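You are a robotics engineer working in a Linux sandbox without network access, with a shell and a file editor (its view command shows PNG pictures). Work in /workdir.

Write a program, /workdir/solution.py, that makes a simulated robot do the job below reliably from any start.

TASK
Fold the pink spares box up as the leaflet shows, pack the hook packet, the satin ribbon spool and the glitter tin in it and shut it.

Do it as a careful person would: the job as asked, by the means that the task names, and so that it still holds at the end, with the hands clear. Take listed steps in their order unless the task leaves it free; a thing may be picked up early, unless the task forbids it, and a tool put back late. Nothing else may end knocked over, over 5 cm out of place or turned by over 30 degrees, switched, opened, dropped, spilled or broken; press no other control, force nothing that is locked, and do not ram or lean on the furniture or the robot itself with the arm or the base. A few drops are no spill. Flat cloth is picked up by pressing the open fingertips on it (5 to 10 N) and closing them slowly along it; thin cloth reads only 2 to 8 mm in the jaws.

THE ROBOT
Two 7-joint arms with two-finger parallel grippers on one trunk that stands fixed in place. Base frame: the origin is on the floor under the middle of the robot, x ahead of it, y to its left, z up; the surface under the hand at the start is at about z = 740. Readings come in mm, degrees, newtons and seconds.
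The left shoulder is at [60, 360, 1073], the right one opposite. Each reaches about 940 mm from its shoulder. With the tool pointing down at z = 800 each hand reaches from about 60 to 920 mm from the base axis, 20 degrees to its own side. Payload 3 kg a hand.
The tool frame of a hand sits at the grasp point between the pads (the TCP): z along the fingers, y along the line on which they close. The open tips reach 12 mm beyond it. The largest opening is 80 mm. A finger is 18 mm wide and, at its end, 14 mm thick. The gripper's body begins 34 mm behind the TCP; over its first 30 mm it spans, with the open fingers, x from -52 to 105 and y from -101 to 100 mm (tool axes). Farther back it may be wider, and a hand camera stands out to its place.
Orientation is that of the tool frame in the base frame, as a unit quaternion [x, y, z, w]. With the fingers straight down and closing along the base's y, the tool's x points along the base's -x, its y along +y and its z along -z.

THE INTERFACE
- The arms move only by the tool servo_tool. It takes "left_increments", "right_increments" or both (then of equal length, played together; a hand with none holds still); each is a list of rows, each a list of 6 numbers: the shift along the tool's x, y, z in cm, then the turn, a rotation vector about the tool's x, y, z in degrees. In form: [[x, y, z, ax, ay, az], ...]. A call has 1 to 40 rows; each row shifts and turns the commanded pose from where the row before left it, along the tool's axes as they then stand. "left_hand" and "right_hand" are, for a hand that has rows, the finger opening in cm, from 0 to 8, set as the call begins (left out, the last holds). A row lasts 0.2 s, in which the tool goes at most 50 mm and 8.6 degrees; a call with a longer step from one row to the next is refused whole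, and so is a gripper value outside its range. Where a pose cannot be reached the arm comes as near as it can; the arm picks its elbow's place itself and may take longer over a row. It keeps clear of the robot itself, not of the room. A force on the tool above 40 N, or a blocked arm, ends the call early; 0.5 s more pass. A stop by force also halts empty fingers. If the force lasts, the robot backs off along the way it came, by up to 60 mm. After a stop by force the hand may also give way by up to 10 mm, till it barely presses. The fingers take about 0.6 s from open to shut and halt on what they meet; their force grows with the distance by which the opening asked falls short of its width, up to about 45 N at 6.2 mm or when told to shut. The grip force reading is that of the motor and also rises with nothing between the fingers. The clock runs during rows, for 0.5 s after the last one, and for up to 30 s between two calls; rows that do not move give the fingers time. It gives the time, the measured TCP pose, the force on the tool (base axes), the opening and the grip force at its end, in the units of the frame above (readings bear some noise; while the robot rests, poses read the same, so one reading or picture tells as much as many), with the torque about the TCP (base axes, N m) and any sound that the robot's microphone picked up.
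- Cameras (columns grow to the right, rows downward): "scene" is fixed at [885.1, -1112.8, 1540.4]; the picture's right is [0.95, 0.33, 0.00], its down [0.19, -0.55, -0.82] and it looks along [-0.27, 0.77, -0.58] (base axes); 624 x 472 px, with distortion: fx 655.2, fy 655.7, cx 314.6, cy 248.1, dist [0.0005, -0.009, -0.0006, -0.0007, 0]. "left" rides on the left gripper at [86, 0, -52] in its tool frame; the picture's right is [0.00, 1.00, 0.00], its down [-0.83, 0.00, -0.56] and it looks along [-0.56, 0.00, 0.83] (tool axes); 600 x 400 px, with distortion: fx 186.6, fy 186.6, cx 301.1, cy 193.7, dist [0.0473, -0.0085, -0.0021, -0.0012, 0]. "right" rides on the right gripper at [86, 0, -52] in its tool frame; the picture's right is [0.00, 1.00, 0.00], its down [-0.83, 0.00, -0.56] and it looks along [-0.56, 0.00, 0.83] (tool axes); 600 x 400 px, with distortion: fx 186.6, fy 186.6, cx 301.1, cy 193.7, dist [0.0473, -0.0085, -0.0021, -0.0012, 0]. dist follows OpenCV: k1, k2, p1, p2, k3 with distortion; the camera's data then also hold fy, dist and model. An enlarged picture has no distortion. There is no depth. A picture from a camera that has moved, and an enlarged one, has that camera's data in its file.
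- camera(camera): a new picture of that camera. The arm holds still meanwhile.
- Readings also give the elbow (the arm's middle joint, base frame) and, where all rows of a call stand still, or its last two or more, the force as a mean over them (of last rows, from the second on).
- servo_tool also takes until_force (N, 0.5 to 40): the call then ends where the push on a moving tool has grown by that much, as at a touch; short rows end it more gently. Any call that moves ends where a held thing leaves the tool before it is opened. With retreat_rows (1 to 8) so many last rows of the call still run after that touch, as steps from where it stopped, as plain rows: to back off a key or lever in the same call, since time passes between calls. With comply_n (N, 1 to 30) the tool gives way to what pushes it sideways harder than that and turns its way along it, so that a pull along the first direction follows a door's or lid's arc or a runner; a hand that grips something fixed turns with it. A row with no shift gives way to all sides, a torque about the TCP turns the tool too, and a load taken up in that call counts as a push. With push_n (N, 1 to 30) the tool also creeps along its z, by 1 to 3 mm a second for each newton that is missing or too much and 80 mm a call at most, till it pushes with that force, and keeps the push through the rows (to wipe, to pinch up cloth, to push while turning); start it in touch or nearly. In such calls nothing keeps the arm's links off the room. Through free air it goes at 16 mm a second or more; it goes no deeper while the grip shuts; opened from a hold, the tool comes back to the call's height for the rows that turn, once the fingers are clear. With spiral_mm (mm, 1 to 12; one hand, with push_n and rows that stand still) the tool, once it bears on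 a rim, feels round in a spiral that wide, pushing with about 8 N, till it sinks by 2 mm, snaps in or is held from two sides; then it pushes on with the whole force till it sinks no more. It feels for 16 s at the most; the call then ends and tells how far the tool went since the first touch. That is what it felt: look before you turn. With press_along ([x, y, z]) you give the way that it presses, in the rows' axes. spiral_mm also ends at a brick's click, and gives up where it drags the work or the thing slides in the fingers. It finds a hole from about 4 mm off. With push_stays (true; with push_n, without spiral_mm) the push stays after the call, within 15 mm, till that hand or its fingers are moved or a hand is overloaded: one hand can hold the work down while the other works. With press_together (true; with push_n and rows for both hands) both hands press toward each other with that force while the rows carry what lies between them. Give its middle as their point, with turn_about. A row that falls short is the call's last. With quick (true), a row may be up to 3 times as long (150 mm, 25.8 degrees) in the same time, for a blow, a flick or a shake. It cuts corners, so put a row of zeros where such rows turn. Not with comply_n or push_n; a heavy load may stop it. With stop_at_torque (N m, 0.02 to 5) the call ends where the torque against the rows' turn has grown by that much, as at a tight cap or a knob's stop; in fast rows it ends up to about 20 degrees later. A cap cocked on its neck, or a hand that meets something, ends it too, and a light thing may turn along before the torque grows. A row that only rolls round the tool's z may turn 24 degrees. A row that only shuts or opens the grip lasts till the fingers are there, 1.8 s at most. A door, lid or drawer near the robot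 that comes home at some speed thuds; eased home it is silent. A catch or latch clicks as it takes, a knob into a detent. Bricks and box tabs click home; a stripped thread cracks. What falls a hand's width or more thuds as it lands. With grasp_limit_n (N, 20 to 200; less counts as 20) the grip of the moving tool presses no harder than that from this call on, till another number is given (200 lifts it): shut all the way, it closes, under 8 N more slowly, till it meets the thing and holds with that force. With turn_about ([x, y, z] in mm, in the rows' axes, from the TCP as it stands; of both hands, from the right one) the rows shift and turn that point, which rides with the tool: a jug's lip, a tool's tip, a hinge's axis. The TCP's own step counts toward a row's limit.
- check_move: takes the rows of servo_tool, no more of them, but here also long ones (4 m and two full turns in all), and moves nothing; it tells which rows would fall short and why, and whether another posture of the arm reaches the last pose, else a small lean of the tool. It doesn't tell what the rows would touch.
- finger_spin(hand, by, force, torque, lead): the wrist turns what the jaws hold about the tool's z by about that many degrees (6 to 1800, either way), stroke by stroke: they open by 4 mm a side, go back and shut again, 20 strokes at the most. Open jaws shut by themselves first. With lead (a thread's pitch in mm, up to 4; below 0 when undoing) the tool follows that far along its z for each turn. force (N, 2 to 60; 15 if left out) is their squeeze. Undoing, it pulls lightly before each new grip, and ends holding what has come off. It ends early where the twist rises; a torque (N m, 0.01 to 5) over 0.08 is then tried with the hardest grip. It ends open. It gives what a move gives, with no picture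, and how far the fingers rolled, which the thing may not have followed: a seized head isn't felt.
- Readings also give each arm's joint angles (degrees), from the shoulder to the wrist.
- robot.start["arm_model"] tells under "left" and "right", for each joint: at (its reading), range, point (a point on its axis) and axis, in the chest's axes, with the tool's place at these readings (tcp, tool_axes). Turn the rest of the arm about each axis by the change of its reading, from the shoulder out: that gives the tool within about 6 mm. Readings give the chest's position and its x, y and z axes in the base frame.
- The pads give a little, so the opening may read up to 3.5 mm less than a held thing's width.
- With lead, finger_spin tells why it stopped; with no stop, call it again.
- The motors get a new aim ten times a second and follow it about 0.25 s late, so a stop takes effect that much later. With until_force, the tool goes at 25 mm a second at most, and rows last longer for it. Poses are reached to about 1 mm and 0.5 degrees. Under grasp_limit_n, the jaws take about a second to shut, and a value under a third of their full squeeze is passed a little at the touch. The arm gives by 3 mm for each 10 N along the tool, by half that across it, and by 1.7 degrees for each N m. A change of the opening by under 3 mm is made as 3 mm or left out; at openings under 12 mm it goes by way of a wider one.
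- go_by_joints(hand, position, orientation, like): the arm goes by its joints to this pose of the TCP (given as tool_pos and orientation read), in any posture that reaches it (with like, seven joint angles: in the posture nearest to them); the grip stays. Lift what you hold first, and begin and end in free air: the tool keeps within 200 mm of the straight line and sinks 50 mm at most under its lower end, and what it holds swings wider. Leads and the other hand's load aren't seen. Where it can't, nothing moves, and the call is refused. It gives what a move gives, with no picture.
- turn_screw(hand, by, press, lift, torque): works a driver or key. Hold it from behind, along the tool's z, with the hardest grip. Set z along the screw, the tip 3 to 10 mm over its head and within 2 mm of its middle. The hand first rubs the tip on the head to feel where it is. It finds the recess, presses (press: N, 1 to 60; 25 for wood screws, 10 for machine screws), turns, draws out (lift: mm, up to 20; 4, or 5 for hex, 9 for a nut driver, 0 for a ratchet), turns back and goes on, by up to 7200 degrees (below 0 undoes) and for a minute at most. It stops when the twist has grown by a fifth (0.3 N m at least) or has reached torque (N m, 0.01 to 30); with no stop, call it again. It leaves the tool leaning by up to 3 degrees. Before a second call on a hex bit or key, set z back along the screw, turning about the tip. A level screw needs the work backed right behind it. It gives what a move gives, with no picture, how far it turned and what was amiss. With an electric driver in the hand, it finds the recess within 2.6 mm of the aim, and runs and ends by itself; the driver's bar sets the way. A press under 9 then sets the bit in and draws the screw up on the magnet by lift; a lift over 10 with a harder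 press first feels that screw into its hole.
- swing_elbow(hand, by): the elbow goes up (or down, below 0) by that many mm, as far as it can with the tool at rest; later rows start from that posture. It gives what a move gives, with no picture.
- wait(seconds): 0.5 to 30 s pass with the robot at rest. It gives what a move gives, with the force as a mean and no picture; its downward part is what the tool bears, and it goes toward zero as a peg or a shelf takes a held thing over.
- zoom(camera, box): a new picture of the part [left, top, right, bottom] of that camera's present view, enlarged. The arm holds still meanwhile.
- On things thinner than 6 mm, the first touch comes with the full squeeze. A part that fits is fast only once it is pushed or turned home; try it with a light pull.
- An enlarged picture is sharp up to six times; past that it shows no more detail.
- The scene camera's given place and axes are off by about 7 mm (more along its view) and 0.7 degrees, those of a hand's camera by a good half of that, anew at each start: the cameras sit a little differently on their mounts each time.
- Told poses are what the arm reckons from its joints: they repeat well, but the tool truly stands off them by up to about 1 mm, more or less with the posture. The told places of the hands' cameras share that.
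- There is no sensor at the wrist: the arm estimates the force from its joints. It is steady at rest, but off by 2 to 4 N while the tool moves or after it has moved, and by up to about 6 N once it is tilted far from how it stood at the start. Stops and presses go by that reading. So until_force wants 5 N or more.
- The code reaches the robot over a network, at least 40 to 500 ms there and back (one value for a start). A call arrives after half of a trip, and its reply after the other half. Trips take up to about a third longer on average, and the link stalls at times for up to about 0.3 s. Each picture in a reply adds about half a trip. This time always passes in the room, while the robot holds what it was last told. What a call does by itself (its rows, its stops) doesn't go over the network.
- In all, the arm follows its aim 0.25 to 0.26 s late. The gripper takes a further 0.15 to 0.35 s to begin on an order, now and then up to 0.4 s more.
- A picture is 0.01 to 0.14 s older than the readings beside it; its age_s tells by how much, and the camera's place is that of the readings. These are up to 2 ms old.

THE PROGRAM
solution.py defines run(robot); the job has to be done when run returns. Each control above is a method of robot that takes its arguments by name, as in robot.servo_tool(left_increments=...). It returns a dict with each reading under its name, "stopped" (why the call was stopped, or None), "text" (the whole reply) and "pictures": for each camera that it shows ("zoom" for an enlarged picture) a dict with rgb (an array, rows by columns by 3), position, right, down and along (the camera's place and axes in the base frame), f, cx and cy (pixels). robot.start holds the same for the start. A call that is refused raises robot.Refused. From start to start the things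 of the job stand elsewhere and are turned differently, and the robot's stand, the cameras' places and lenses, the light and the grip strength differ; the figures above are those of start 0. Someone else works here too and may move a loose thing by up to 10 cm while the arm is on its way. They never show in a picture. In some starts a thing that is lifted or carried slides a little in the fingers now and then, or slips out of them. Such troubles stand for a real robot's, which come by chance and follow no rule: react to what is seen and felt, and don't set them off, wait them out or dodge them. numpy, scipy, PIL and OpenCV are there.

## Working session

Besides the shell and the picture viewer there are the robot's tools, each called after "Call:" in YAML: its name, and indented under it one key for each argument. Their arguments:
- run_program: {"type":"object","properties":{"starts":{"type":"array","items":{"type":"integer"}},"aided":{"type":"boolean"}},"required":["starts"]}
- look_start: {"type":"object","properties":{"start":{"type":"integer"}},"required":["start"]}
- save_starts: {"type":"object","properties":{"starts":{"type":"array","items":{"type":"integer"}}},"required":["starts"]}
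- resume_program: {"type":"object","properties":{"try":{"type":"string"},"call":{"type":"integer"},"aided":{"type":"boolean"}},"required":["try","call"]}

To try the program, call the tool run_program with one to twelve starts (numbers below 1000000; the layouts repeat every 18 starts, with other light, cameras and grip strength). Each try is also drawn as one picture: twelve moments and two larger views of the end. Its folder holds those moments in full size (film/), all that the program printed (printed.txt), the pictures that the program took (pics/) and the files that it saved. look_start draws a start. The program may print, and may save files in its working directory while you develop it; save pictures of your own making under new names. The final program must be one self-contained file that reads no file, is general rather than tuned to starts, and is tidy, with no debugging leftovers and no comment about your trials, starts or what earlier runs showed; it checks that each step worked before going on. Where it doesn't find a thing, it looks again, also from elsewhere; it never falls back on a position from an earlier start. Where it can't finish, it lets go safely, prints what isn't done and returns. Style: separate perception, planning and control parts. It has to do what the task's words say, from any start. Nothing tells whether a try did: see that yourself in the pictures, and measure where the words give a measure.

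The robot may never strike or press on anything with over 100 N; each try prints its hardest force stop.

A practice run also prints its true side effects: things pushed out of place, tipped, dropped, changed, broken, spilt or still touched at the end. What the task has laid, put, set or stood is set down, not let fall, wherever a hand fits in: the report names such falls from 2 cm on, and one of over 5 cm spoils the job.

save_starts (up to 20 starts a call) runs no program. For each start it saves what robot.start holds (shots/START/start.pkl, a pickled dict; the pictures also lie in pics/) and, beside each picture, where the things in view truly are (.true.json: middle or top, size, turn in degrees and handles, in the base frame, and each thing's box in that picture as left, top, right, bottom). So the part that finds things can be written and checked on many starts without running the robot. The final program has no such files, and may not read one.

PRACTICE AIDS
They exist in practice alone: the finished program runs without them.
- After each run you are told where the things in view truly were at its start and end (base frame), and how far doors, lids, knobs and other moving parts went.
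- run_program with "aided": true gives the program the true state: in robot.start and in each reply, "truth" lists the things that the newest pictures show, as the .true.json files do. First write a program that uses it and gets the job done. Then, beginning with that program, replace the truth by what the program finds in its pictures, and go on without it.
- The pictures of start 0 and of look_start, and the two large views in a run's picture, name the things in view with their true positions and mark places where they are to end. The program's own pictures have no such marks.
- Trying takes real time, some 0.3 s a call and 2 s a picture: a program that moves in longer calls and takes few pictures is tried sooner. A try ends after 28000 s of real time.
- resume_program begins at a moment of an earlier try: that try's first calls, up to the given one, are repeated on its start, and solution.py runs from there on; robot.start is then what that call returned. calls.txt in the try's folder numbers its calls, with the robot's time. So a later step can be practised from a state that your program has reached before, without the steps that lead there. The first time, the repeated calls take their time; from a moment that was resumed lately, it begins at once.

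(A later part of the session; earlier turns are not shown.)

```bash
cd /workdir && sed -n 330,753p src/c_plan.py
```

```text
SLOTS = ({PACKET: (-12, 33, 0), SPOOL: (-14, -20, 0), TIN: (48, 2, 90)},
         {PACKET: (43, 1, 90), SPOOL: (-21, 28, 15), TIN: (-25, -25, 165)})


def gripping(foot, closing, lean, angles):
    R = pointing_down(heading(closing))
    return key(foot + GRIP_HEIGHT * Z, leaned(R, R[:, 0], lean), (TIP - 5) * Z, angles)


def pick_ways(box, thing, grip):
    """Ways to take a thing up from the table."""
    width = SHAPES[thing.name][grip.across]
    closings = thing.yaw - box.yaw + 90 * grip.across + np.arange(0, 360, 180 if thing.name == PACKET else 10)
    ways = []
    for closing, play in itertools.product(closings, (20, 11)):
        down = gripping(box.from_world(thing.foot), closing, grip.lean, box.angles)
        above = [moved(raised(down, 14), -gap * down.R[:, 2]) for gap in (95, 40, 12)]
        legs = [Leg(above, width + play), Leg([raised(down, 14), down], None, {'until_force': 14}), Leg([down], 0, {'grasp_limit_n': 24}),
                Leg([raised(down, 14), above[1], moved(above[1], -35 * down.R[:, 2])])]
        ways.append(Way(abs(grip.lean) / 8 + (play < 20), legs))
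    return ways


def fetch_ways(box, thing, shift):
    """Ways to draw a thing over the table under the fingertips."""
    ways, push = [], {'push': -10 * Z}
    for cost, (down,) in hold_ways([box.from_world(thing.foot)[:2]], range(0, 360, 15), (0, -25, -40, -52), 8, THING_HEIGHT):
        down = [k._replace(angles=box.angles) for k in down.keys]
        keys = [moved(down[-1], share * shift @ box.R) for share in np.linspace(0, 1, 8)]
        legs = [Leg(down, 8), Leg(keys[:1] * 3, None, push), Leg(keys, None, push),
                Leg([raised(keys[-1], 6), raised(keys[-1], 16), moved(raised(keys[-1], 25), -70 * keys[-1].R[:, 2])])]
        ways.append(Way(cost, legs))
    return ways


def free_slots(names, layout, packed):
    """Places (in the box's frame) and closing headings for the first of some things that leave room for the jaws and for the rest, the best first."""
    name, (x, y, wanted) = names[0], SLOTS[layout][names[0]]
    across = layout if name == PACKET else 0
    shifts = np.array(list(itertools.product(range(-96, 97, 3), range(-60, 61, 3), [0])))
    feet, slots = vec(x, y, CARD) + shifts, []

    def inside(points, low, high):
        return np.minimum(points[..., :2] - low, high - points[..., :2]).min((1, 2))

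    for turn in [0] if name == PACKET else range(-90, 90, 15):
        closing, half = wanted + turn, SHAPES[name][across] / 2
        tips, shanks = (feet[:, None] + np.array(list(itertools.product(np.outer((1, -1), half + out).flat, (-HALF_PAD, 0, HALF_PAD), [0]))) @ rot(Z, closing).T
                        for out in (vec(4.5, 18.5), vec(30.5)))
        body = feet[:, None] + Thing(name, np.zeros(3), closing - 90 * across).outline()
        gaps = [other.beyond_outline(part).min(1) for other in packed for part in (tips, body)]
        slack = np.min(gaps + [inside(shanks, (-85, -58), vec(85, 61.5)), inside(body, (-81, -54), vec(81, 61.5))], 0)
        costs = np.linalg.norm(shifts, axis=1) / 20 + abs(turn) / 60 + shortfall(slack, 1, 9)
        slots.append(Slot(costs.min(), Thing(name, feet[costs.argmin()], closing - 90 * across), closing))
    slots = sorted(slots, key=lambda slot: slot.cost)[:5]
    if names[1:]:
        slots = [slot._replace(cost=slot.cost + free_slots(names[1:], layout, [*packed, slot.thing])[0].cost) for slot in slots]
    return sorted(slots, key=lambda slot: slot.cost)


def place_ways(angles, grip, slots):
    """Ways to set a thing down in the box. The hand leans less there, to clear the rim, so the thing may touch with an edge first."""
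    ways, tilt = [], np.radians(0.65 * abs(grip.lean))
    for (cost, thing, closing), flip, short in itertools.product(slots, (0, 180), (0, 3, 6)):
        width, depth = np.roll(SHAPES[thing.name][:2], grip.across)
        higher = GRIP_HEIGHT * (np.cos(tilt) - 1) + depth / 2 * np.sin(tilt) + short
        down = gripping(thing.foot + higher * Z, closing + flip, 0.35 * grip.lean, angles)
        legs = [Leg([raised(down, 85), raised(down, 55)], width), Leg([raised(down, h) for h in (30, 12, 4, 0)]),
                Leg([down] * 2, width + 9), Leg([raised(down, h) for h in (15, 50, 110)])]
        ways.append(Way(cost - slots[0].cost + short / 3, legs))
    return ways


# ======================================================================== planning: the steps of the leaflet

class Stroke(namedtuple('Stroke', 'what ways holds creases least leaves')):
    """What a hand does while the other holds the box, and the angles at which it should leave the creases."""

    def done(self, box):
        return sum(box.angles.get(name, 0) for name in self.creases) >= self.least


ROUND = range(0, 360, 45)
LEANS = (0, 18, -18, -31, -39)
ON_BACK = hold_ways([(x, 104) for x in (-52, 0, 52)], (90, 270), (0, 10, -10), force=24)
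ON_LID = hold_ways([(x, 160) for x in (-25, 0, 25)], (0, 180), (0, 15, -15))
ON_RIM = hold_ways([(x, -62) for x in (-25, 0, 25)], (0, 180), (0, 15, -15, 28, -28), 60, RIM)
ASTRIDE_RIM = hold_ways([(x, -62) for x in (-66, -33, 0, 33, 66)], ROUND, (0, 18, -18, 33, -33, 45, -45), 0, RIM, 20)
ON_CORNER = hold_ways([(x, -71) for x in (-82, 82)], range(0, 360, 15), (45, -45), 0, RIM, 20)


def raising(name, holds, shifts, prise, overfold, least, leaves):
    """Prises a panel up (with a force, to two angles) and folds it over (to an angle, then with a force)."""
    return [Stroke(f'prise up the {name}', lambda angles: prise_ways(name, angles, shifts, *prise), holds, [name], 5, {name: 16}),
            Stroke(f'fold the {name} over', lambda angles: overfold_ways(name, angles, shifts, *overfold), holds, [name], least, leaves)]


def side_step(tag, sign):
    holds = hold_ways([(-sign * x, 0) for x in (15, 35, 52)], (60, 90, 120, 240, 270, 300), (0, 12, -12, 24, -24, 36, -36), 56)
    leaves = {'side' + tag: 87, 'front ear' + tag: -29, 'back ear' + tag: -29}
    return raising('side' + tag, holds, (0, 22, -22, 42, -42), (13.5, (32, 35)), (140, 26), 76, leaves)


def ear_step(name, holds):
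    return [Stroke(f'turn the {name} in', partial(ear_ways, name), holds, [name], 68, {name: 85})]


def front_step():
    return [Stroke('fold the inner wall over', buckle_ways, ON_BACK, ['inner', 'top'], 60, {'inner': 78, 'top': 6, 'front': 0}),
            Stroke('lift the front wall', lift_front_ways, ON_BACK, ['front'], 13, {'front': 20}),
            Stroke('roll the inner wall in', roll_front_ways, ON_BACK, ['front'], 82, LOCKED)]


def wing_step(tag, sign):
    holds = hold_ways([(-sign * x, y) for x in (18, 42) for y in (150, 190)], range(0, 360, 30), LEANS, 50)
    return raising('wing' + tag, holds, (0, 12, -12), (12, (35, 38)), (157, 0), 85, {'wing' + tag: 90})


def flap_step():
    holds = hold_ways([(x, 170) for x in (-44, 0, 44)], range(0, 360, 30), LEANS, 50)
    holds += hold_ways([(x, 146) for x in (-44, 44)], (45, 75, 105, 135, 225, 255, 285, 315), LEANS, 50)
    return raising('flap', holds, (0, 45, -45), (13, (35, 38)), (104, 0), 48, {'flap': 57})


def folding_steps():
    """Rows of strokes, in order. Panels that face each other are all prised up before any of them stands in the way."""
    both = (('+', 1), ('-', -1))
    sides, lid_parts = [side_step(*side) for side in both], [wing_step(*side) for side in both] + [flap_step()]
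    on_lid = {sign: hold_ways([(-sign * x, y) for x, y in ((0, 215), (45, 215), (45, 180))], ROUND, LEANS, 50) for _, sign in both}
    back = [Stroke('lift the back wall', lift_back_ways, ASTRIDE_RIM, ['back'], 15, {'back': 23}),
            Stroke('stand the back wall up', swing_ways, ASTRIDE_RIM, ['back'], 31, {'back': 38})]
    return [sides[0][:1], *sides[::-1], *[ear_step('front ear' + tag, ON_LID + ON_BACK) for tag, _ in both], front_step(),
            *[ear_step('back ear' + tag, ON_RIM + on_lid[sign]) for tag, sign in both],
            lid_parts[0][:1], lid_parts[1][:1], *lid_parts[::-1], back]


SHUT = [Stroke('shut the lid', shut_ways, ON_CORNER, ['lid'], 84, {'back': 88, 'lid': 93, 'flap': 86, 'back ear+': 90, 'back ear-': 90})]


# ======================================================================== planning: arms

Choice = namedtuple('Choice', 'cost hand legs postures')
Pair = namedtuple('Pair', 'cost work hold')
Transfer = namedtuple('Transfer', 'cost grip pick slots')
Route = namedtuple('Route', 'first elbow rest')             # poses (given as postures), the posture to take after them, more poses
SWIVELS = (0, 35, -25)
FORBIDDEN = 100
COMFORTABLE = 11
MOVES = sorted([(length * heading(angle), turn) for length in (0, 40, 85, 140) for angle in (ROUND if length else [0])
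                for turn in (0, 20, -20, 40, -40)][1:], key=lambda move: np.linalg.norm(move[0]) + 2.5 * abs(move[1]))


def shortfall(gap, least, wanted):
    """A cost that grows as a gap falls below the wanted one, and forbids it under the least."""
    return np.where(gap < least, FORBIDDEN + least - gap, 4 * (np.maximum(wanted - gap, 0) / (wanted - least)) ** 2)


def held_keys(way):
    """The keys of a stroke during which the other hand holds the box."""
    return [k for leg in itertools.takewhile(lambda leg: 'release' not in leg.options, way.legs) for k in leg.keys]


def distinct_states(keys):
    """The creases at the first and last of some keys, and between them wherever they differ much from all before."""
    states = [keys[0].angles, keys[-1].angles]
    for k in sorted(keys, key=lambda k: -sum(k.angles.values())):
        if all(max(abs(angle - state.get(name, 0)) for name, angle in k.angles.items()) > 12 for state in states):
            states.append(k.angles)
    return states


def like(choice, ways):
    """The ways in which the hand is turned about as in a choice."""
    return [way for way in ways if (way.legs[0].keys[0].R * choice.legs[0].keys[0].R).sum() > 2.85]


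def openings(way):
    """The opening of the jaws at each key."""
    widths = itertools.accumulate((leg.opening for leg in way.legs), lambda last, new: last if new is None else new)
    return [width for width, leg in zip(widths, way.legs) for _ in leg.keys]


class Planner:
    """Chooses among ways, hands and postures those that keep clear of limits, card, room and the other arm."""

    def __init__(self, start):
        self.arms = {hand: Arm(start, hand) for hand in HANDS}
        self.room = None
        self.failures = []      # choices that have gone wrong; those like them are avoided

    def rate(self, hand, box, ways, states=None, but=None):
        """All ways in all elbow swivels: their choices, and the balls that the arm sweeps."""
        arm = self.arms[hand]
        keys = [[k for leg in way.legs for k in leg.keys] for way in ways]
        local, turned = np.array([[k.p for k in row] for row in keys]), np.array([[k.R for k in row] for row in keys])
        p, R = box.to_world(local), box.R @ turned
        fingers = p[:, :, None] + finger_balls(np.array([openings(way) for way in ways])) @ R.transpose(0, 1, 3, 2)
        palm = p[:, :, None] + HAND_BALLS[:, :3] @ R.transpose(0, 1, 3, 2)
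        spread = [0]
        for i in range(1, p.shape[1]):
            if i == p.shape[1] - 1 or np.abs(p[:, i] - p[:, spread[-1]]).max() > 12 or p[0, i, 2] < p[0, i + 1, 2] - 8:
                spread.append(i)

        cost = np.array([way.cost for way in ways], float)
        for failure in filter(None, self.failures):
            first = failure.legs[0].keys[0]
            cost += 6 * (failure.hand == hand) * (np.linalg.norm(local[:, 0] - first.p, axis=1) < 20) * ((turned[:, 0] * first.R).sum((1, 2)) > 2.95)
        card = np.inf
        for i in spread:
            bulk, radii = box.from_world(palm[:, i]), HAND_RADII
            if states:
                bulk, radii = np.concatenate([bulk, box.from_world(fingers[:, i, :4])], 1), np.concatenate([radii, FINGER_RADII[:4]])
            for angles in [keys[0][i].angles] if states is None else states if i == spread[-1] else states[:2]:
                card = np.minimum(card, (distance_to_card(bulk, angles) - radii).min(1))
        cost += shortfall(card, -1, 7) + shortfall((self.room.distance(fingers[:, spread], but) - FINGER_RADII).min((1, 2)), -1, 7)
        cost += shortfall((self.room.distance(palm[:, spread], but) - HAND_RADII).min((1, 2)), 3, 25)
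        if 'hold' in ways[0].legs[0].options:
            cost += shortfall(self.room.on_table(fingers[:, -1, 4:]).min(1), -15, 15)
        tips = fingers[:, :, 4:]        # those at the height of the table could catch on its edge
        cost += np.minimum(shortfall(np.where(tips[..., 2] < TABLE_Z + 10.5, self.room.on_table(tips), np.inf).min((1, 2)), 2, 20), 15)

        hopeful = np.argsort(cost)[:max(1, (cost < FORBIDDEN).sum())]
        chosen, swivel = np.tile(hopeful, len(SWIVELS)), np.repeat(SWIVELS, len(hopeful))
        q, first_miss = arm.postures(p[chosen, 0], R[chosen, 0], swivel)
        path, misses = arm.track(p[chosen], R[chosen], q)
        miss = np.maximum(misses.max(1), first_miss)
        balls = np.stack([arm.balls(path[:, i]) for i in spread], 1)
        links, radii = balls[:, :, len(HAND_RADII):], ARM_RADII[len(HAND_RADII):]
        cost = cost[chosen] + np.abs(swivel) / 50 + np.where(miss > 1.5, FORBIDDEN + miss, 0) + shortfall(arm.margin(path).min(1), 3, 18)
        cost += shortfall((balls[..., 2] - ARM_RADII).min((1, 2)) - box.origin[2], 21, 30)
        cost += shortfall((self.room.distance(links) - radii).min((1, 2)), 5, 35)
        held = np.array(spread) < len(held_keys(ways[0]))
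        return [Choice(c, hand, ways[i].legs, q) for c, i, q in zip(cost, chosen, path)], balls[:, held]

    def ranked(self, hand, box, ways, **options):
        """The choices that are not forbidden (or else the least bad one), the best first, with their sweeps."""
        choices, balls = self.rate(hand, box, ways, **options)
        costs = np.array([c.cost for c in choices])
        order = np.argsort(costs)[:max(1, (costs < FORBIDDEN).sum())]
        return [choices[i] for i in order], balls[order]

    def alone(self, box, ways, hands=HANDS, **options):
        return min((self.ranked(hand, box, ways, **options)[0][0] for hand in hands), key=lambda c: c.cost)

    def pair(self, box, works, holds, present=None, limit=FORBIDDEN):
        """The best stroke together with the best hold for the other hand. A present hold is kept if it serves."""
        states = distinct_states(held_keys(works[0]))
        best = Pair(limit, None, None)
        for strokes, sweeps in sorted((self.ranked(hand, box, works) for hand in HANDS), key=lambda found: found[0][0].cost):
            if strokes[0].cost - 3 * (present is not None) > best.cost:
                continue
            grips, stands = self.ranked(other(strokes[0].hand), box, holds, states=states)
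            costs = np.array([c.cost - 3 * (present is not None and c.legs is present.legs and c.hand == present.hand) for c in grips])
            for stroke, sweep in zip(strokes[:60], sweeps):
                if stroke.cost + costs.min() >= best.cost:
                    break
                hopeful, total = np.arange(len(grips)), stroke.cost + costs
                for part in (sweep[[sweep[:, 0, 2].argmin()]], sweep[::4], sweep):
                    hopeful = hopeful[total < best.cost]
                    total = stroke.cost + costs[hopeful] + 2 * shortfall(gap_between(part, stands[hopeful, -1]), 4, 18)
                if any('release' in leg.options for leg in stroke.legs):
                    total += 2 * shortfall(np.minimum(*(gap_between(sweep[-1:], stands[hopeful, i]) for i in (0, 1))), 5, 20)
                if len(hopeful) and total.min() < best.cost:
                    best = Pair(total.min(), stroke, grips[hopeful[total.argmin()]])
        return best

    def beside(self, box, works, hand, others):
        """The best stroke for a hand while the other arm stands in a given posture."""
        strokes, sweeps = self.ranked(hand, box, works)
        stand = self.arms[other(hand)].balls(others[None])
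        costs = [c.cost + 2 * shortfall(gap_between(sweep, stand)[0], 2, 20) for c, sweep in zip(strokes[:60], sweeps)]
        return strokes[np.argmin(costs)]._replace(cost=min(costs))

    def strain(self, box, strokes, limit=np.inf):
        """By how much a row of strokes is harder than is comfortable, counted up to a limit."""
        boxes = itertools.accumulate(strokes[:-1], lambda box, stroke: box.changed(stroke.leaves), initial=box)
        total = 0.0
        for stroke, state in reversed(list(zip(strokes, boxes))):
            total += max(self.pair(state, stroke.ways(state.angles), stroke.holds, limit=min(limit - total + COMFORTABLE, FORBIDDEN)).cost - COMFORTABLE, 0)
            if total >= limit - 1e-6:
                return limit
        return total

    def may_move(self, box, shift, turn):
        """Whether the box can slide that way without touching anything or leaving the table."""
        card = np.concatenate([EDGE_SAMPLES[name][0][::2] @ R.T + t for name, (R, t) in panel_frames(box.angles).items() if name != 'top'])
        places = [box.changed(shift=share * shift, turn=share * turn) for share in np.linspace(0, 1, 7)]
        gaps = self.room.distance(np.array([place.to_world(card) for place in places]))
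        edges = [self.room.on_table(place.to_world(PANELS['base'].outline)).min() for place in places]
        return bool((gaps >= np.minimum(gaps[0] - 1, 9)).all()) and min(edges) >= min(edges[0], 12)

    def better_place(self, box, strain):
        """A move of the box that lowers the strain of what comes next, and the stroke that makes it; None if there is none."""
        least, best, since = strain(box, np.inf) - 3, None, 0
        for shift, turn in MOVES:
            since += best is not None
            if least < 2 or since > 30:
                break
            if self.may_move(box, shift, turn):
                cost = strain(box.changed(shift=shift, turn=turn), min(least, FORBIDDEN / 2))
                if cost < min(least, FORBIDDEN / 2):
                    drag = self.alone(box, move_ways(box.angles, shift, turn))
                    if drag.cost < 2 * COMFORTABLE:
                        least, best = cost - 1, (shift, turn, drag)
        return best

    def transfer(self, box, thing, packed, layout):
        """The best grip on a thing, with the stroke that picks it up and the places for it in the box."""
        best = Transfer(FORBIDDEN, None, None, None)
        for across in (0, 1) if thing.name == PACKET else (0,):
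            slots = free_slots([name for name in SHAPES if name not in packed], across if thing.name == PACKET else layout, packed.values())
            for lean, hand in itertools.product((0, 11, -11, 21, -21, 27, -28, -35), HANDS) if slots[0].cost < FORBIDDEN else ():
                if abs(lean) / 8 < best.cost:
                    grip = Grip(across, lean)
                    pick = self.alone(box, pick_ways(box, thing, grip), (hand,), but=thing.name)
                    if pick.cost < best.cost:
                        place = self.alone(box, place_ways(box.angles, grip, slots), (hand,), states=[box.angles], but=thing.name)
                        best = min(best, Transfer(pick.cost + place.cost, grip, pick, slots), key=lambda found: found.cost)
        return best

    def placing_strain(self, box, packed, layouts):
        """By how much it is harder than is comfortable to set the next thing down in the box."""
        names = [name for name in SHAPES if name not in packed]
        grips = {layout: Grip(layout * (names[0] == PACKET), 0) for layout in layouts}
        ways = [way for layout, grip in grips.items() for way in place_ways(box.angles, grip, free_slots(names, layout, packed.values()))]
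        return max(self.alone(box, ways, states=[box.angles]).cost - COMFORTABLE, 0)

    def better_spot(self, box, thing, packed, layout):
        """A clear shift over the table that makes a thing easy to take, and the stroke that draws it there; None if there is none."""
        def remoteness(shift):
            return np.linalg.norm(shift) / 3 + min(np.linalg.norm(thing.foot + shift - arm.shoulder) for arm in self.arms.values())

        outline = thing.outline() + 5 * Z
        for shift in sorted((length * heading(angle) for length in (35, 70) for angle in range(0, 360, 20)), key=remoteness):
            swept = outline + np.linspace(0, 1, 8)[:, None, None] * shift
            gaps = np.minimum(self.room.distance(swept, thing.name), distance_to_card(box.from_world(swept), box.angles))
            if (gaps >= np.minimum(gaps[0] - 1, 9)).all() and self.room.on_table(swept[-1]).min() > 15:
                drag = self.alone(box, fetch_ways(box, thing, shift), but=thing.name)
                if drag.cost < 2 * COMFORTABLE and self.transfer(box, Thing(thing.name, thing.foot + shift, thing.yaw), packed, layout).cost < 2 * COMFORTABLE:
                    return shift, drag
        return None

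    def bulk(self, reading):
        """Centres and radii of balls that cover both arms as they stand."""
        centres = []
        for hand, arm in self.arms.items():
            p, R = tool_pose(reading, hand)
            centres += [arm.balls(vec(*reading[hand + '_joint angles'])[None])[0], p + finger_balls(reading[hand + '_grip_width']) @ R.T]
        return np.concatenate(centres), np.tile(np.concatenate([ARM_RADII + 3, FINGER_RADII + 4]), 2)

    def park(self, hand, q, outward=0):
        """A posture drawn back high, turned outward as far as asked if the room allows, and with the hand turned as it is in q."""
        postures = np.array([vec(first, -30, 0, 146, 0, 64, np.clip(q[6], -180, 90)) for first in range(8 - outward, 30, 5)])
        gaps = (self.room.distance(self.arms[hand].balls(postures)) - ARM_RADII).min(1)
        return postures[np.minimum(gaps, 35).argmax()]

    def clearance(self, hand, q, others, box):
        """For a table of postures, how far the arm is from the other one, the room and the card."""
        arm, flat = self.arms[hand], q.reshape(-1, 7)
        p, R, _, _ = arm.forward(flat)
        balls = arm.balls(flat)
        tips = p[:, None] + np.outer((-1, 0, 1), 40 * Y) @ R.transpose(0, 2, 1)
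        bulk, radii = np.concatenate([tips, balls], 1), np.concatenate([[22] * 3, ARM_RADII])
        gaps = np.minimum(self.room.distance(bulk), bulk[..., 2] - box.origin[2]) - radii
        low = bulk[..., 2] < box.origin[2] + 320
        gaps[low] = np.minimum(gaps[low], distance_to_card(box.from_world(bulk[low]), box.angles) + 10 - np.broadcast_to(radii, low.shape)[low])
        return np.minimum(gaps.min(1), gap_between(self.arms[other(hand)].balls(others[None]), balls)).reshape(q.shape[:-1])

    def detours(self, hand, start, goal):
        """Groups of rows of stops between two postures, the simplest first."""
        arm = self.arms[hand]

        def shifted(q, shift):
            p, R, _, _ = arm.forward(q[None])
            return arm.inverse(p + shift + 50 * unit(arm.shoulder - p[0]), R, q[None], 8)[0][0]

        def rolled_like(q, model):
            return np.append(q[:6], model[6])

        yield [[]]
        up, down = shifted(start, 110 * Z), shifted(goal, 110 * Z)
        yield [[up], [down], [up, down], [rolled_like(down, start), down], [up, rolled_like(up, goal)], [self.park(hand, start)]] + [
            before + [self.park(hand, start, outward), self.park(hand, goal, outward)] + after
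            for outward in (0, 30) for before in ([], [up]) for after in ([], [down])]
        for height in (40, 160):
            shifts = [130 * heading(angle) + height * Z for angle in ROUND]
            ups, downs = ([[shifted(q, shift)] for shift in shifts] for q in (start, goal))
            parks = [self.park(hand, start, 15), self.park(hand, goal, 15)]
            yield ups + downs + [before + after for before, after in zip(ups, downs)] + [before + parks + after for before, after in zip(ups, downs)]

    def route(self, hand, start, goal, others, box):
        """A clear way for an arm to a posture, or None. The servo does not steer the elbow, so that may have to be set on the way."""
        arm, count = self.arms[hand], 30
        if gap_between(arm.balls(goal[None]), self.arms[other(hand)].balls(others[None]))[0] < -2:
            return None
        enough = min(self.clearance(hand, np.array([start, goal]), others, box).min(), 30) - 2
        best, widest = None, min(enough, 4) - 1
        for group in self.detours(hand, start, goal):
            lines = np.array([arm.spread([start, *stops, goal], count) for stops in group])
            p, R = (part.reshape(lines.shape[:2] + part.shape[1:]) for part in arm.forward(lines.reshape(-1, 7))[:2])
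            (onward, miss), (backward, back_miss) = arm.track(p, R, lines[:, 0]), arm.track(p[:, ::-1], R[:, ::-1], lines[:, -1])
            backward = backward[:, ::-1]
            before, after, amid = self.clearance(hand, np.array([onward, backward, (onward + backward) / 2]), others, box)
            before, after = np.where(miss < 4, before, -np.inf), np.where(back_miss[:, ::-1] < 4, after, -np.inf)
            roomy = np.min([before, after, amid], 0) - 25
            switched = np.min([np.minimum.accumulate(before, 1), np.minimum.accumulate(after[:, ::-1], 1)[:, ::-1], roomy], 0)
            plain = [arm.apart(q, goal) < 14 and np.abs(q - goal).max() < 12 for q in onward[:, -1]]
            for i in range(len(group)):
                at = np.argmax(np.minimum(switched[i], enough) + np.minimum(roomy[i], 60) / 60 + np.minimum(np.abs(backward[i, :, 1]), 20) / 4)
                gap = before[i].min() if plain[i] else switched[i, at]
                if gap > widest + 1:
                    best, widest = Route(lines[i], None, None) if plain[i] else Route(lines[i, :at + 1], backward[i, at], lines[i, at:]), gap
                if widest >= enough:
                    return best
        return best

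    def out_of_the_way(self, choice, start, idle, may_stay):
        """Where the idle arm should stand for a stroke of the other and the trip to it: parked, or as it does."""
        arm = self.arms[other(choice.hand)]
        sweep = self.arms[choice.hand].balls(np.concatenate([np.linspace(start, choice.postures[0], 12), choice.postures[::3]]))
        places = np.array([idle] + [self.park(other(choice.hand), idle, outward) for outward in (0, 20, 40, 60)])
        costs = shortfall(gap_between(sweep, arm.balls(places)), 0, 70)
        costs[0] += -0.7 if may_stay else np.inf
        return places[costs.argmin()]
```

```bash
cd /workdir && cat src/b_see.py
```

```text
# ======================================================================== perception: pictures

def ramp(value, low, high):
    return np.clip((value - low) / (high - low), 0, 1)


def sample(image, pixels):
    """Values of an image at a table of pixel positions; zero outside it."""
    pixels = pixels.astype(np.float32)
    return cv2.remap(image.astype(np.float32), pixels[..., 0], pixels[..., 1], cv2.INTER_LINEAR)


class View:
    """A picture freed of distortion, with the camera that took it and the parts that the robot does not hide."""

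    def __init__(self, picture, mount, robot_balls):
        self.mount = mount          # how the camera is off its told place: shift and turn in its own axes, level shift of its arm
        self.told = vec(*picture['position']), np.column_stack([unit(picture[k]) for k in ('right', 'down', 'along')])
        self.K = np.array([[picture['f'], 0, picture['cx']], [0, picture.get('fy', picture['f']), picture['cy']], [0, 0, 1]])
        self.size = picture['rgb'].shape[1::-1]
        maps = cv2.initUndistortRectifyMap(self.K, np.array(picture.get('dist', np.zeros(5))), None, self.K, self.size, cv2.CV_32FC1)
        self.rgb = cv2.remap(picture['rgb'].astype(np.float32), *maps, cv2.INTER_CUBIC, borderMode=cv2.BORDER_REPLICATE)
        inside = (maps[0] > 1) & (maps[0] < self.size[0] - 2) & (maps[1] > 1) & (maps[1] < self.size[1] - 2)
        self.clear = inside & ~self.hidden_by(*robot_balls)
        self.warm, self.blue, self.light = self.tints()
        self.rosy = self.warm.clip(0) / 0.35 * ramp(self.blue + 0.75 * self.warm, -0.06, -0.01) * ramp(self.warm - 2 * self.blue, -0.2, -0.08)
        self.pink = ramp(self.rosy, 0.15, 0.7)

    def tints(self):
        """Red against green, blue against both, and brightness: logarithms that are zero for the grey of the table."""
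        r, g, b = cv2.split(np.log(cv2.GaussianBlur(self.rgb, (0, 0), 0.7).clip(0) + 10))
        tints = np.array([r - g, b - (r + g) / 2, (r + g + b) / 3])
        rays = self.rays(np.mgrid[:self.size[0], :self.size[1]].T.astype(float))
        grey = self.clear & (np.hypot(tints[0], tints[1] + 0.05) < 0.15) & (tints[2] > 4.2) & (rays[..., 2] < -0.55 * np.linalg.norm(rays, axis=-1))
        return tints - (np.median(tints[:, grey], 1) if grey.sum() > 500 else vec(0, -0.05, 5))[:, None, None]

    def camera(self, mount=None):
        mount = self.mount if mount is None else mount
        position, axes = self.told
        return position + axes @ mount[:3] + vec(*mount[6:], 0), axes @ cv2.Rodrigues(np.radians(mount[3:6]))[0]

    def project(self, points, mount=None):
        position, axes = self.camera(mount)
        local = (points - position) @ axes @ self.K.T
        return local[..., :2] / np.maximum(local[..., 2:], 1e-3)

    def rays(self, pixels):
        return np.concatenate([pixels, np.ones_like(pixels[..., :1])], -1) @ np.linalg.inv(self.K).T @ self.camera()[1].T

    def on_level(self, pixels, z):
        position, rays = self.camera()[0], self.rays(pixels)
        return position + rays * ((z - position[2]) / rays[..., 2])[..., None]

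    def level_to_pixels(self, z):
        """The homography from (x, y) at a height to the picture."""
        position, axes = self.camera()
        return self.K @ axes.T @ np.column_stack([X, Y, z * Z - position])

    def hidden_by(self, centres, radii):
        rays = self.rays(np.mgrid[1.5:self.size[0]:4, 1.5:self.size[1]:4].T)
        rays /= np.linalg.norm(rays, axis=-1, keepdims=True)
        toward = centres - self.camera()[0]
        distance = np.linalg.norm(toward, axis=1)
        apart = distance > radii + 14
        cosine = np.sqrt(1 - (radii[apart] / distance[apart]) ** 2)
        hidden = (rays @ (toward[apart] / distance[apart, None]).T > cosine).any(-1)
        return cv2.resize(cv2.dilate(hidden.astype(np.uint8), np.ones((3, 3))), self.size, interpolation=cv2.INTER_NEAREST) > 0



class Plan:
    """A top view of a square piece of a level."""

    def __init__(self, middle, half, cell):
        self.corner, self.cell, self.count = middle[:2] - half, cell, int(2 * half / cell) + 1

    def warp(self, view, image, z):
        to_level = np.array([[self.cell, 0, self.corner[0]], [0, self.cell, self.corner[1]], [0, 0, 1]])
        homography = view.level_to_pixels(z) @ to_level
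        ahead = np.mgrid[:self.count, :self.count].T @ homography[2, :2] + homography[2, 2] > 1
        top = cv2.warpPerspective(image.astype(np.float32), homography, (self.count,) * 2, flags=cv2.INTER_LINEAR | cv2.WARP_INVERSE_MAP)
        return (top.T * ahead.T).T

    def place(self, column, row):
        return self.corner + self.cell * vec(column, row)


# ======================================================================== perception: the box

Edges = namedtuple('Edges', 'panels points pixels normals found')       # points as on the flat blank, and where they are seen
Fit = namedtuple('Fit', 'box count support')        # with the number and the share of its edge points that are seen
MOUNT_PLAY = vec(5, 5, 6, 0.5, 0.5, 0.5, 1.2, 1.2)
CLEARLY = 200       # pixels by which one reading of the pictures has to beat another
WINDOW = np.arange(-4.5, 4.6, 0.5)
SAMPLED = np.concatenate([np.full(len(points), i) for i, (points, _) in enumerate(EDGE_SAMPLES.values())])


def world_frames(box):
    return {name: (box.R @ R, box.to_world(t)) for name, (R, t) in panel_frames(box.angles).items()}


def folded(box, panels, points):
    """Where points of the flat blank are, given the number of the panel of each."""
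    R, t = (np.array(part)[panels] for part in zip(*world_frames(box).values()))
    return (R @ points[..., None])[..., 0] + t


def cast(view, box, pixels):
    """What the camera should see at some pixels: how far ahead the box is, and whether it is pink there."""
    eye, rays = view.camera()[0], view.rays(pixels).reshape(-1, 3).T.astype(np.float32)
    nearest, pink = np.full(rays.shape[1], 1e-6, np.float32), np.zeros(rays.shape[1], bool)
    for name, (R, t) in world_frames(box).items():
        planes, painted = PRISMS[name]
        outside = planes @ (*((eye - t) @ R), 1)
        entering, leaving = ((planes[side, :3] @ R.T / -outside[side, None]).astype(np.float32) @ rays for side in (outside > 0, outside < 0))
        nearness = entering.min(0)
        hit = np.flatnonzero(nearness > np.maximum(leaving.max(0), nearest))
        nearest[hit], pink[hit] = nearness[hit], painted[outside > 0][entering[:, hit].argmin(0)]
    return 1 / nearest.reshape(pixels.shape[:-1]), pink.reshape(pixels.shape[:-1])


def find_edges(view, box, reach):
    """Finds the edges of the panels in a picture, by the run of colour across each."""
    points, onward = (np.concatenate(part) for part in zip(*EDGE_SAMPLES.values()))
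    placed, (eye, axes) = folded(box, SAMPLED, points), view.camera()
    pixels, ahead = view.project(placed), (placed - eye) @ axes[:, 2]
    along = view.project(folded(box, SAMPLED, points + onward)) - pixels
    length = np.linalg.norm(along, axis=1)
    shown = (ahead > 20) & (length > 0.15) & (sample(view.clear, pixels[None])[0] > 0.99) & (cast(view, box, pixels)[0] > ahead - 7)
    if not shown.any():
        return Edges(SAMPLED[shown], points[shown], pixels[shown], along[shown], shown[shown])
    pixels, along = pixels[shown], along[shown] / length[shown, None]
    normals, shifts = along[:, ::-1] * (1, -1), np.arange(-reach, reach + 0.1, 0.5)

    def across(offsets):
        return pixels[:, None] + offsets[:, None] * normals[:, None]

    def windows(image):
        line = across(np.arange(shifts[0] + WINDOW[0], shifts[-1] + WINDOW[-1] + 0.1, 0.5))
        profile = np.mean([sample(image, line + k * along[:, None]) for k in (-1.5, 0, 1.5)], 0)
        return np.lib.stride_tricks.sliding_window_view(profile, len(WINDOW), 1)

    expected = ndimage.gaussian_filter1d(cast(view, box, across(WINDOW))[1].astype(float), 2, mode='nearest')
    rosy, red, clear = windows(view.rosy), windows(view.rosy * np.exp(view.light)), windows(view.clear).min(2) > 0.99
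    red = red * rosy.max(2, keepdims=True) / (red.max(2, keepdims=True) + 1e-3)     # blur does not shift a step in this
    seen = np.where(np.abs(expected[:, :1] - expected[:, -1:])[..., None] > 0.5, red, rosy)
    seen, expected = seen - seen.mean(2, keepdims=True), expected - expected.mean(1, keepdims=True)
    contrast = np.linalg.norm(expected, axis=1)
    match = clear * (seen * expected[:, None]).sum(2) / (contrast[:, None] + 1e-3) / np.hypot(np.linalg.norm(seen, axis=2), 0.25)
    best = np.argmax(match - 0.15 * (shifts / reach) ** 2, 1).clip(1, len(shifts) - 2)
    before, peak, after = (match[np.arange(len(best)), best + k] for k in (-1, 0, 1))
    shift = shifts[best] + 0.25 * np.clip((after - before) / np.maximum(2 * peak - before - after, 1e-3), -2, 2)
    edges = Edges(SAMPLED[shown], points[shown], pixels + shift[:, None] * normals, normals, peak > 0.65)
    return Edges(*(part[(contrast > 0.5) & clear[:, len(shifts) // 2]] for part in edges))


def fit_box(views, box, reaches, play, loose={}, calibrate=False):
    """Fits the box's place, its loose creases and, if asked, the cameras' mounts to pictures, each with a play about its present value."""
    mounts = list({id(view.mount): view.mount for view in views}.values()) if calibrate else []
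    guess = np.concatenate([box.origin[:2], [box.yaw], [box.angles.get(name, 0) for name in loose], *[0 * m for m in mounts]])
    spread = np.concatenate([[play, play, play / 2.5], list(loose.values()), *[MOUNT_PLAY] * len(mounts)])
    values = np.concatenate([guess[:3 + len(loose)], *mounts])

    def unpack(values):
        fitted = Box(*values[:3], {**box.angles, **dict(zip(loose, values[3:]))})
        return fitted, {id(mount): m for mount, m in zip(mounts, values[3 + len(loose):].reshape(-1, len(MOUNT_PLAY)))}

    def misses(values):
        fitted, offsets = unpack(values)
        placed = folded(fitted, edges.panels, edges.points)
        pixels = [view.project(placed[owner == i], offsets.get(id(view.mount))) for i, view in enumerate(views)]
        return ((np.concatenate(pixels) - edges.pixels) * edges.normals).sum(1)

    for reach in reaches:
        matches = [find_edges(view, unpack(values)[0], reach) for view in views]
        edges, owner = Edges(*map(np.concatenate, zip(*matches))), np.repeat(np.arange(len(views)), [len(m.found) for m in matches])
        group = owner * len(PANELS) + edges.panels
        share = edges.found * 12 / (np.bincount(group, minlength=1)[group] + 8)       # the errors along one panel are much alike
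        slopes = np.array([misses(values + 0.05 * step) for step in np.eye(len(values))]) - misses(values)
        slopes /= 0.05
        for _ in range(4):
            error = misses(values)
            weight, pull = share / (1 + (error / (0.25 * reach)) ** 2), 1 / (spread ** 2 + (values - guess) ** 2 / 3)
            stiffness = (slopes * weight) @ slopes.T + np.diag(pull)
            values = values - np.linalg.solve(stiffness, (slopes * weight) @ error + pull * (values - guess))
        for mount in mounts:
            mount[:] = unpack(values)[1][id(mount)]
    count = (edges.found & (np.abs(misses(values)) < 1.5)).sum()
    return Fit(unpack(values)[0], count, count / (len(owner) + 10))


def search_box(views, box, reach, turns):
    """The place of the box that explains the pink in the pictures best, from a search over the table."""
    cell, half = 4.0, 330
    plan, z = Plan(box.origin, reach + half, cell), box.origin[2] + CARD
    scores = np.zeros((len(turns), plan.count, plan.count))
    for view in views:
        eye = view.camera()[0]
        evidence = plan.warp(view, (2 * view.pink - 1) * view.clear, z)
        for i, turn in enumerate(turns):
            shape = np.zeros((2 * int(half / cell) + 1,) * 2, np.uint8)
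            for name, (R, t) in world_frames(Box(*box.origin[:2], box.yaw + turn, box.angles, box.origin[2])).items():
                corners = PANELS[name].outline @ R.T + t
                shadow = eye + (corners - eye) * ((eye[2] - z) / np.maximum(eye[2] - corners[:, 2:], 30))
                cv2.fillConvexPoly(shape, np.round((shadow - box.origin)[:, :2] / cell + int(half / cell)).astype(np.int32), 1)
            scores[i] += cv2.filter2D(evidence, -1, 2.0 * shape - cv2.dilate(shape, np.ones((9, 9))), borderType=cv2.BORDER_CONSTANT)
    edge = int(half / cell)
    scores = scores[:, edge:-edge, edge:-edge]
    i, row, column = np.unravel_index(scores.argmax(), scores.shape)
    return Box(*plan.place(column + edge, row + edge), box.yaw + turns[i], box.angles, box.origin[2])


def mismatch(views, box):
    """How many pixels of the pictures differ from what they should show of the box."""
    total = 0.0
    for view in views:
        pixels = np.mgrid[0.5:view.size[0]:2, 0.5:view.size[1]:2].T
        seen, clear = (sample(image, pixels) for image in (view.pink, view.clear))
        total += 4 * (cv2.GaussianBlur((cast(view, box, pixels)[1] - seen) * clear, (0, 0), 1.2) ** 2).sum()
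    return total


def follow_box(views, box, span):
    """The box as the pictures show it, starting from how it is believed to be. Span gives some creases before and after a stroke."""
    def fitted(box, play, slack):
        loose = {name: slack if name in span else 1 for name in {**box.angles, **span} if name not in box.locked()}
        return fit_box(views, box, (12, 6, 3), play, loose)

    fit = fitted(box, 2.5, 3)
    if fit.support < 0.75 or fit.box.apart(box) > 6:
        fit = max(fit, fitted(search_box(views, box, 130, np.arange(-40, 41, 5.0)), 8, 3), key=lambda fit: fit.support * fit.count ** 0.3)
    if span:
        old, new = np.array(list(span.values())).T
        count = int(np.abs(new - old).max() / 6) + 1
        rivals = [fit.box.changed(zip(span, old + (new - old) * k / count)) for k in range(count + 3)]
        rival = fitted(min(rivals, key=partial(mismatch, views)), 2.5, 10)
        if mismatch(views, rival.box) < mismatch(views, fit.box) - CLEARLY:
            return rival
    return fit


def study_box(views, box, creases):
    """The box as the pictures show it, when some of its creases may stand at any angle."""
    fit = follow_box(views, box, {})
    for name in [name for name in PANELS if name in creases] * 2:
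        rivals = sorted((fit.box.changed({name: angle}) for angle in range(-30, 125, 8)), key=partial(mismatch, views))
        for rival in [fit_box(views, rival, (12, 6, 3), 2.5, dict.fromkeys(creases, 10)) for rival in rivals[:4]]:
            if mismatch(views, rival.box) < mismatch(views, fit.box) - CLEARLY / 2:
                fit = rival
    return fit
```

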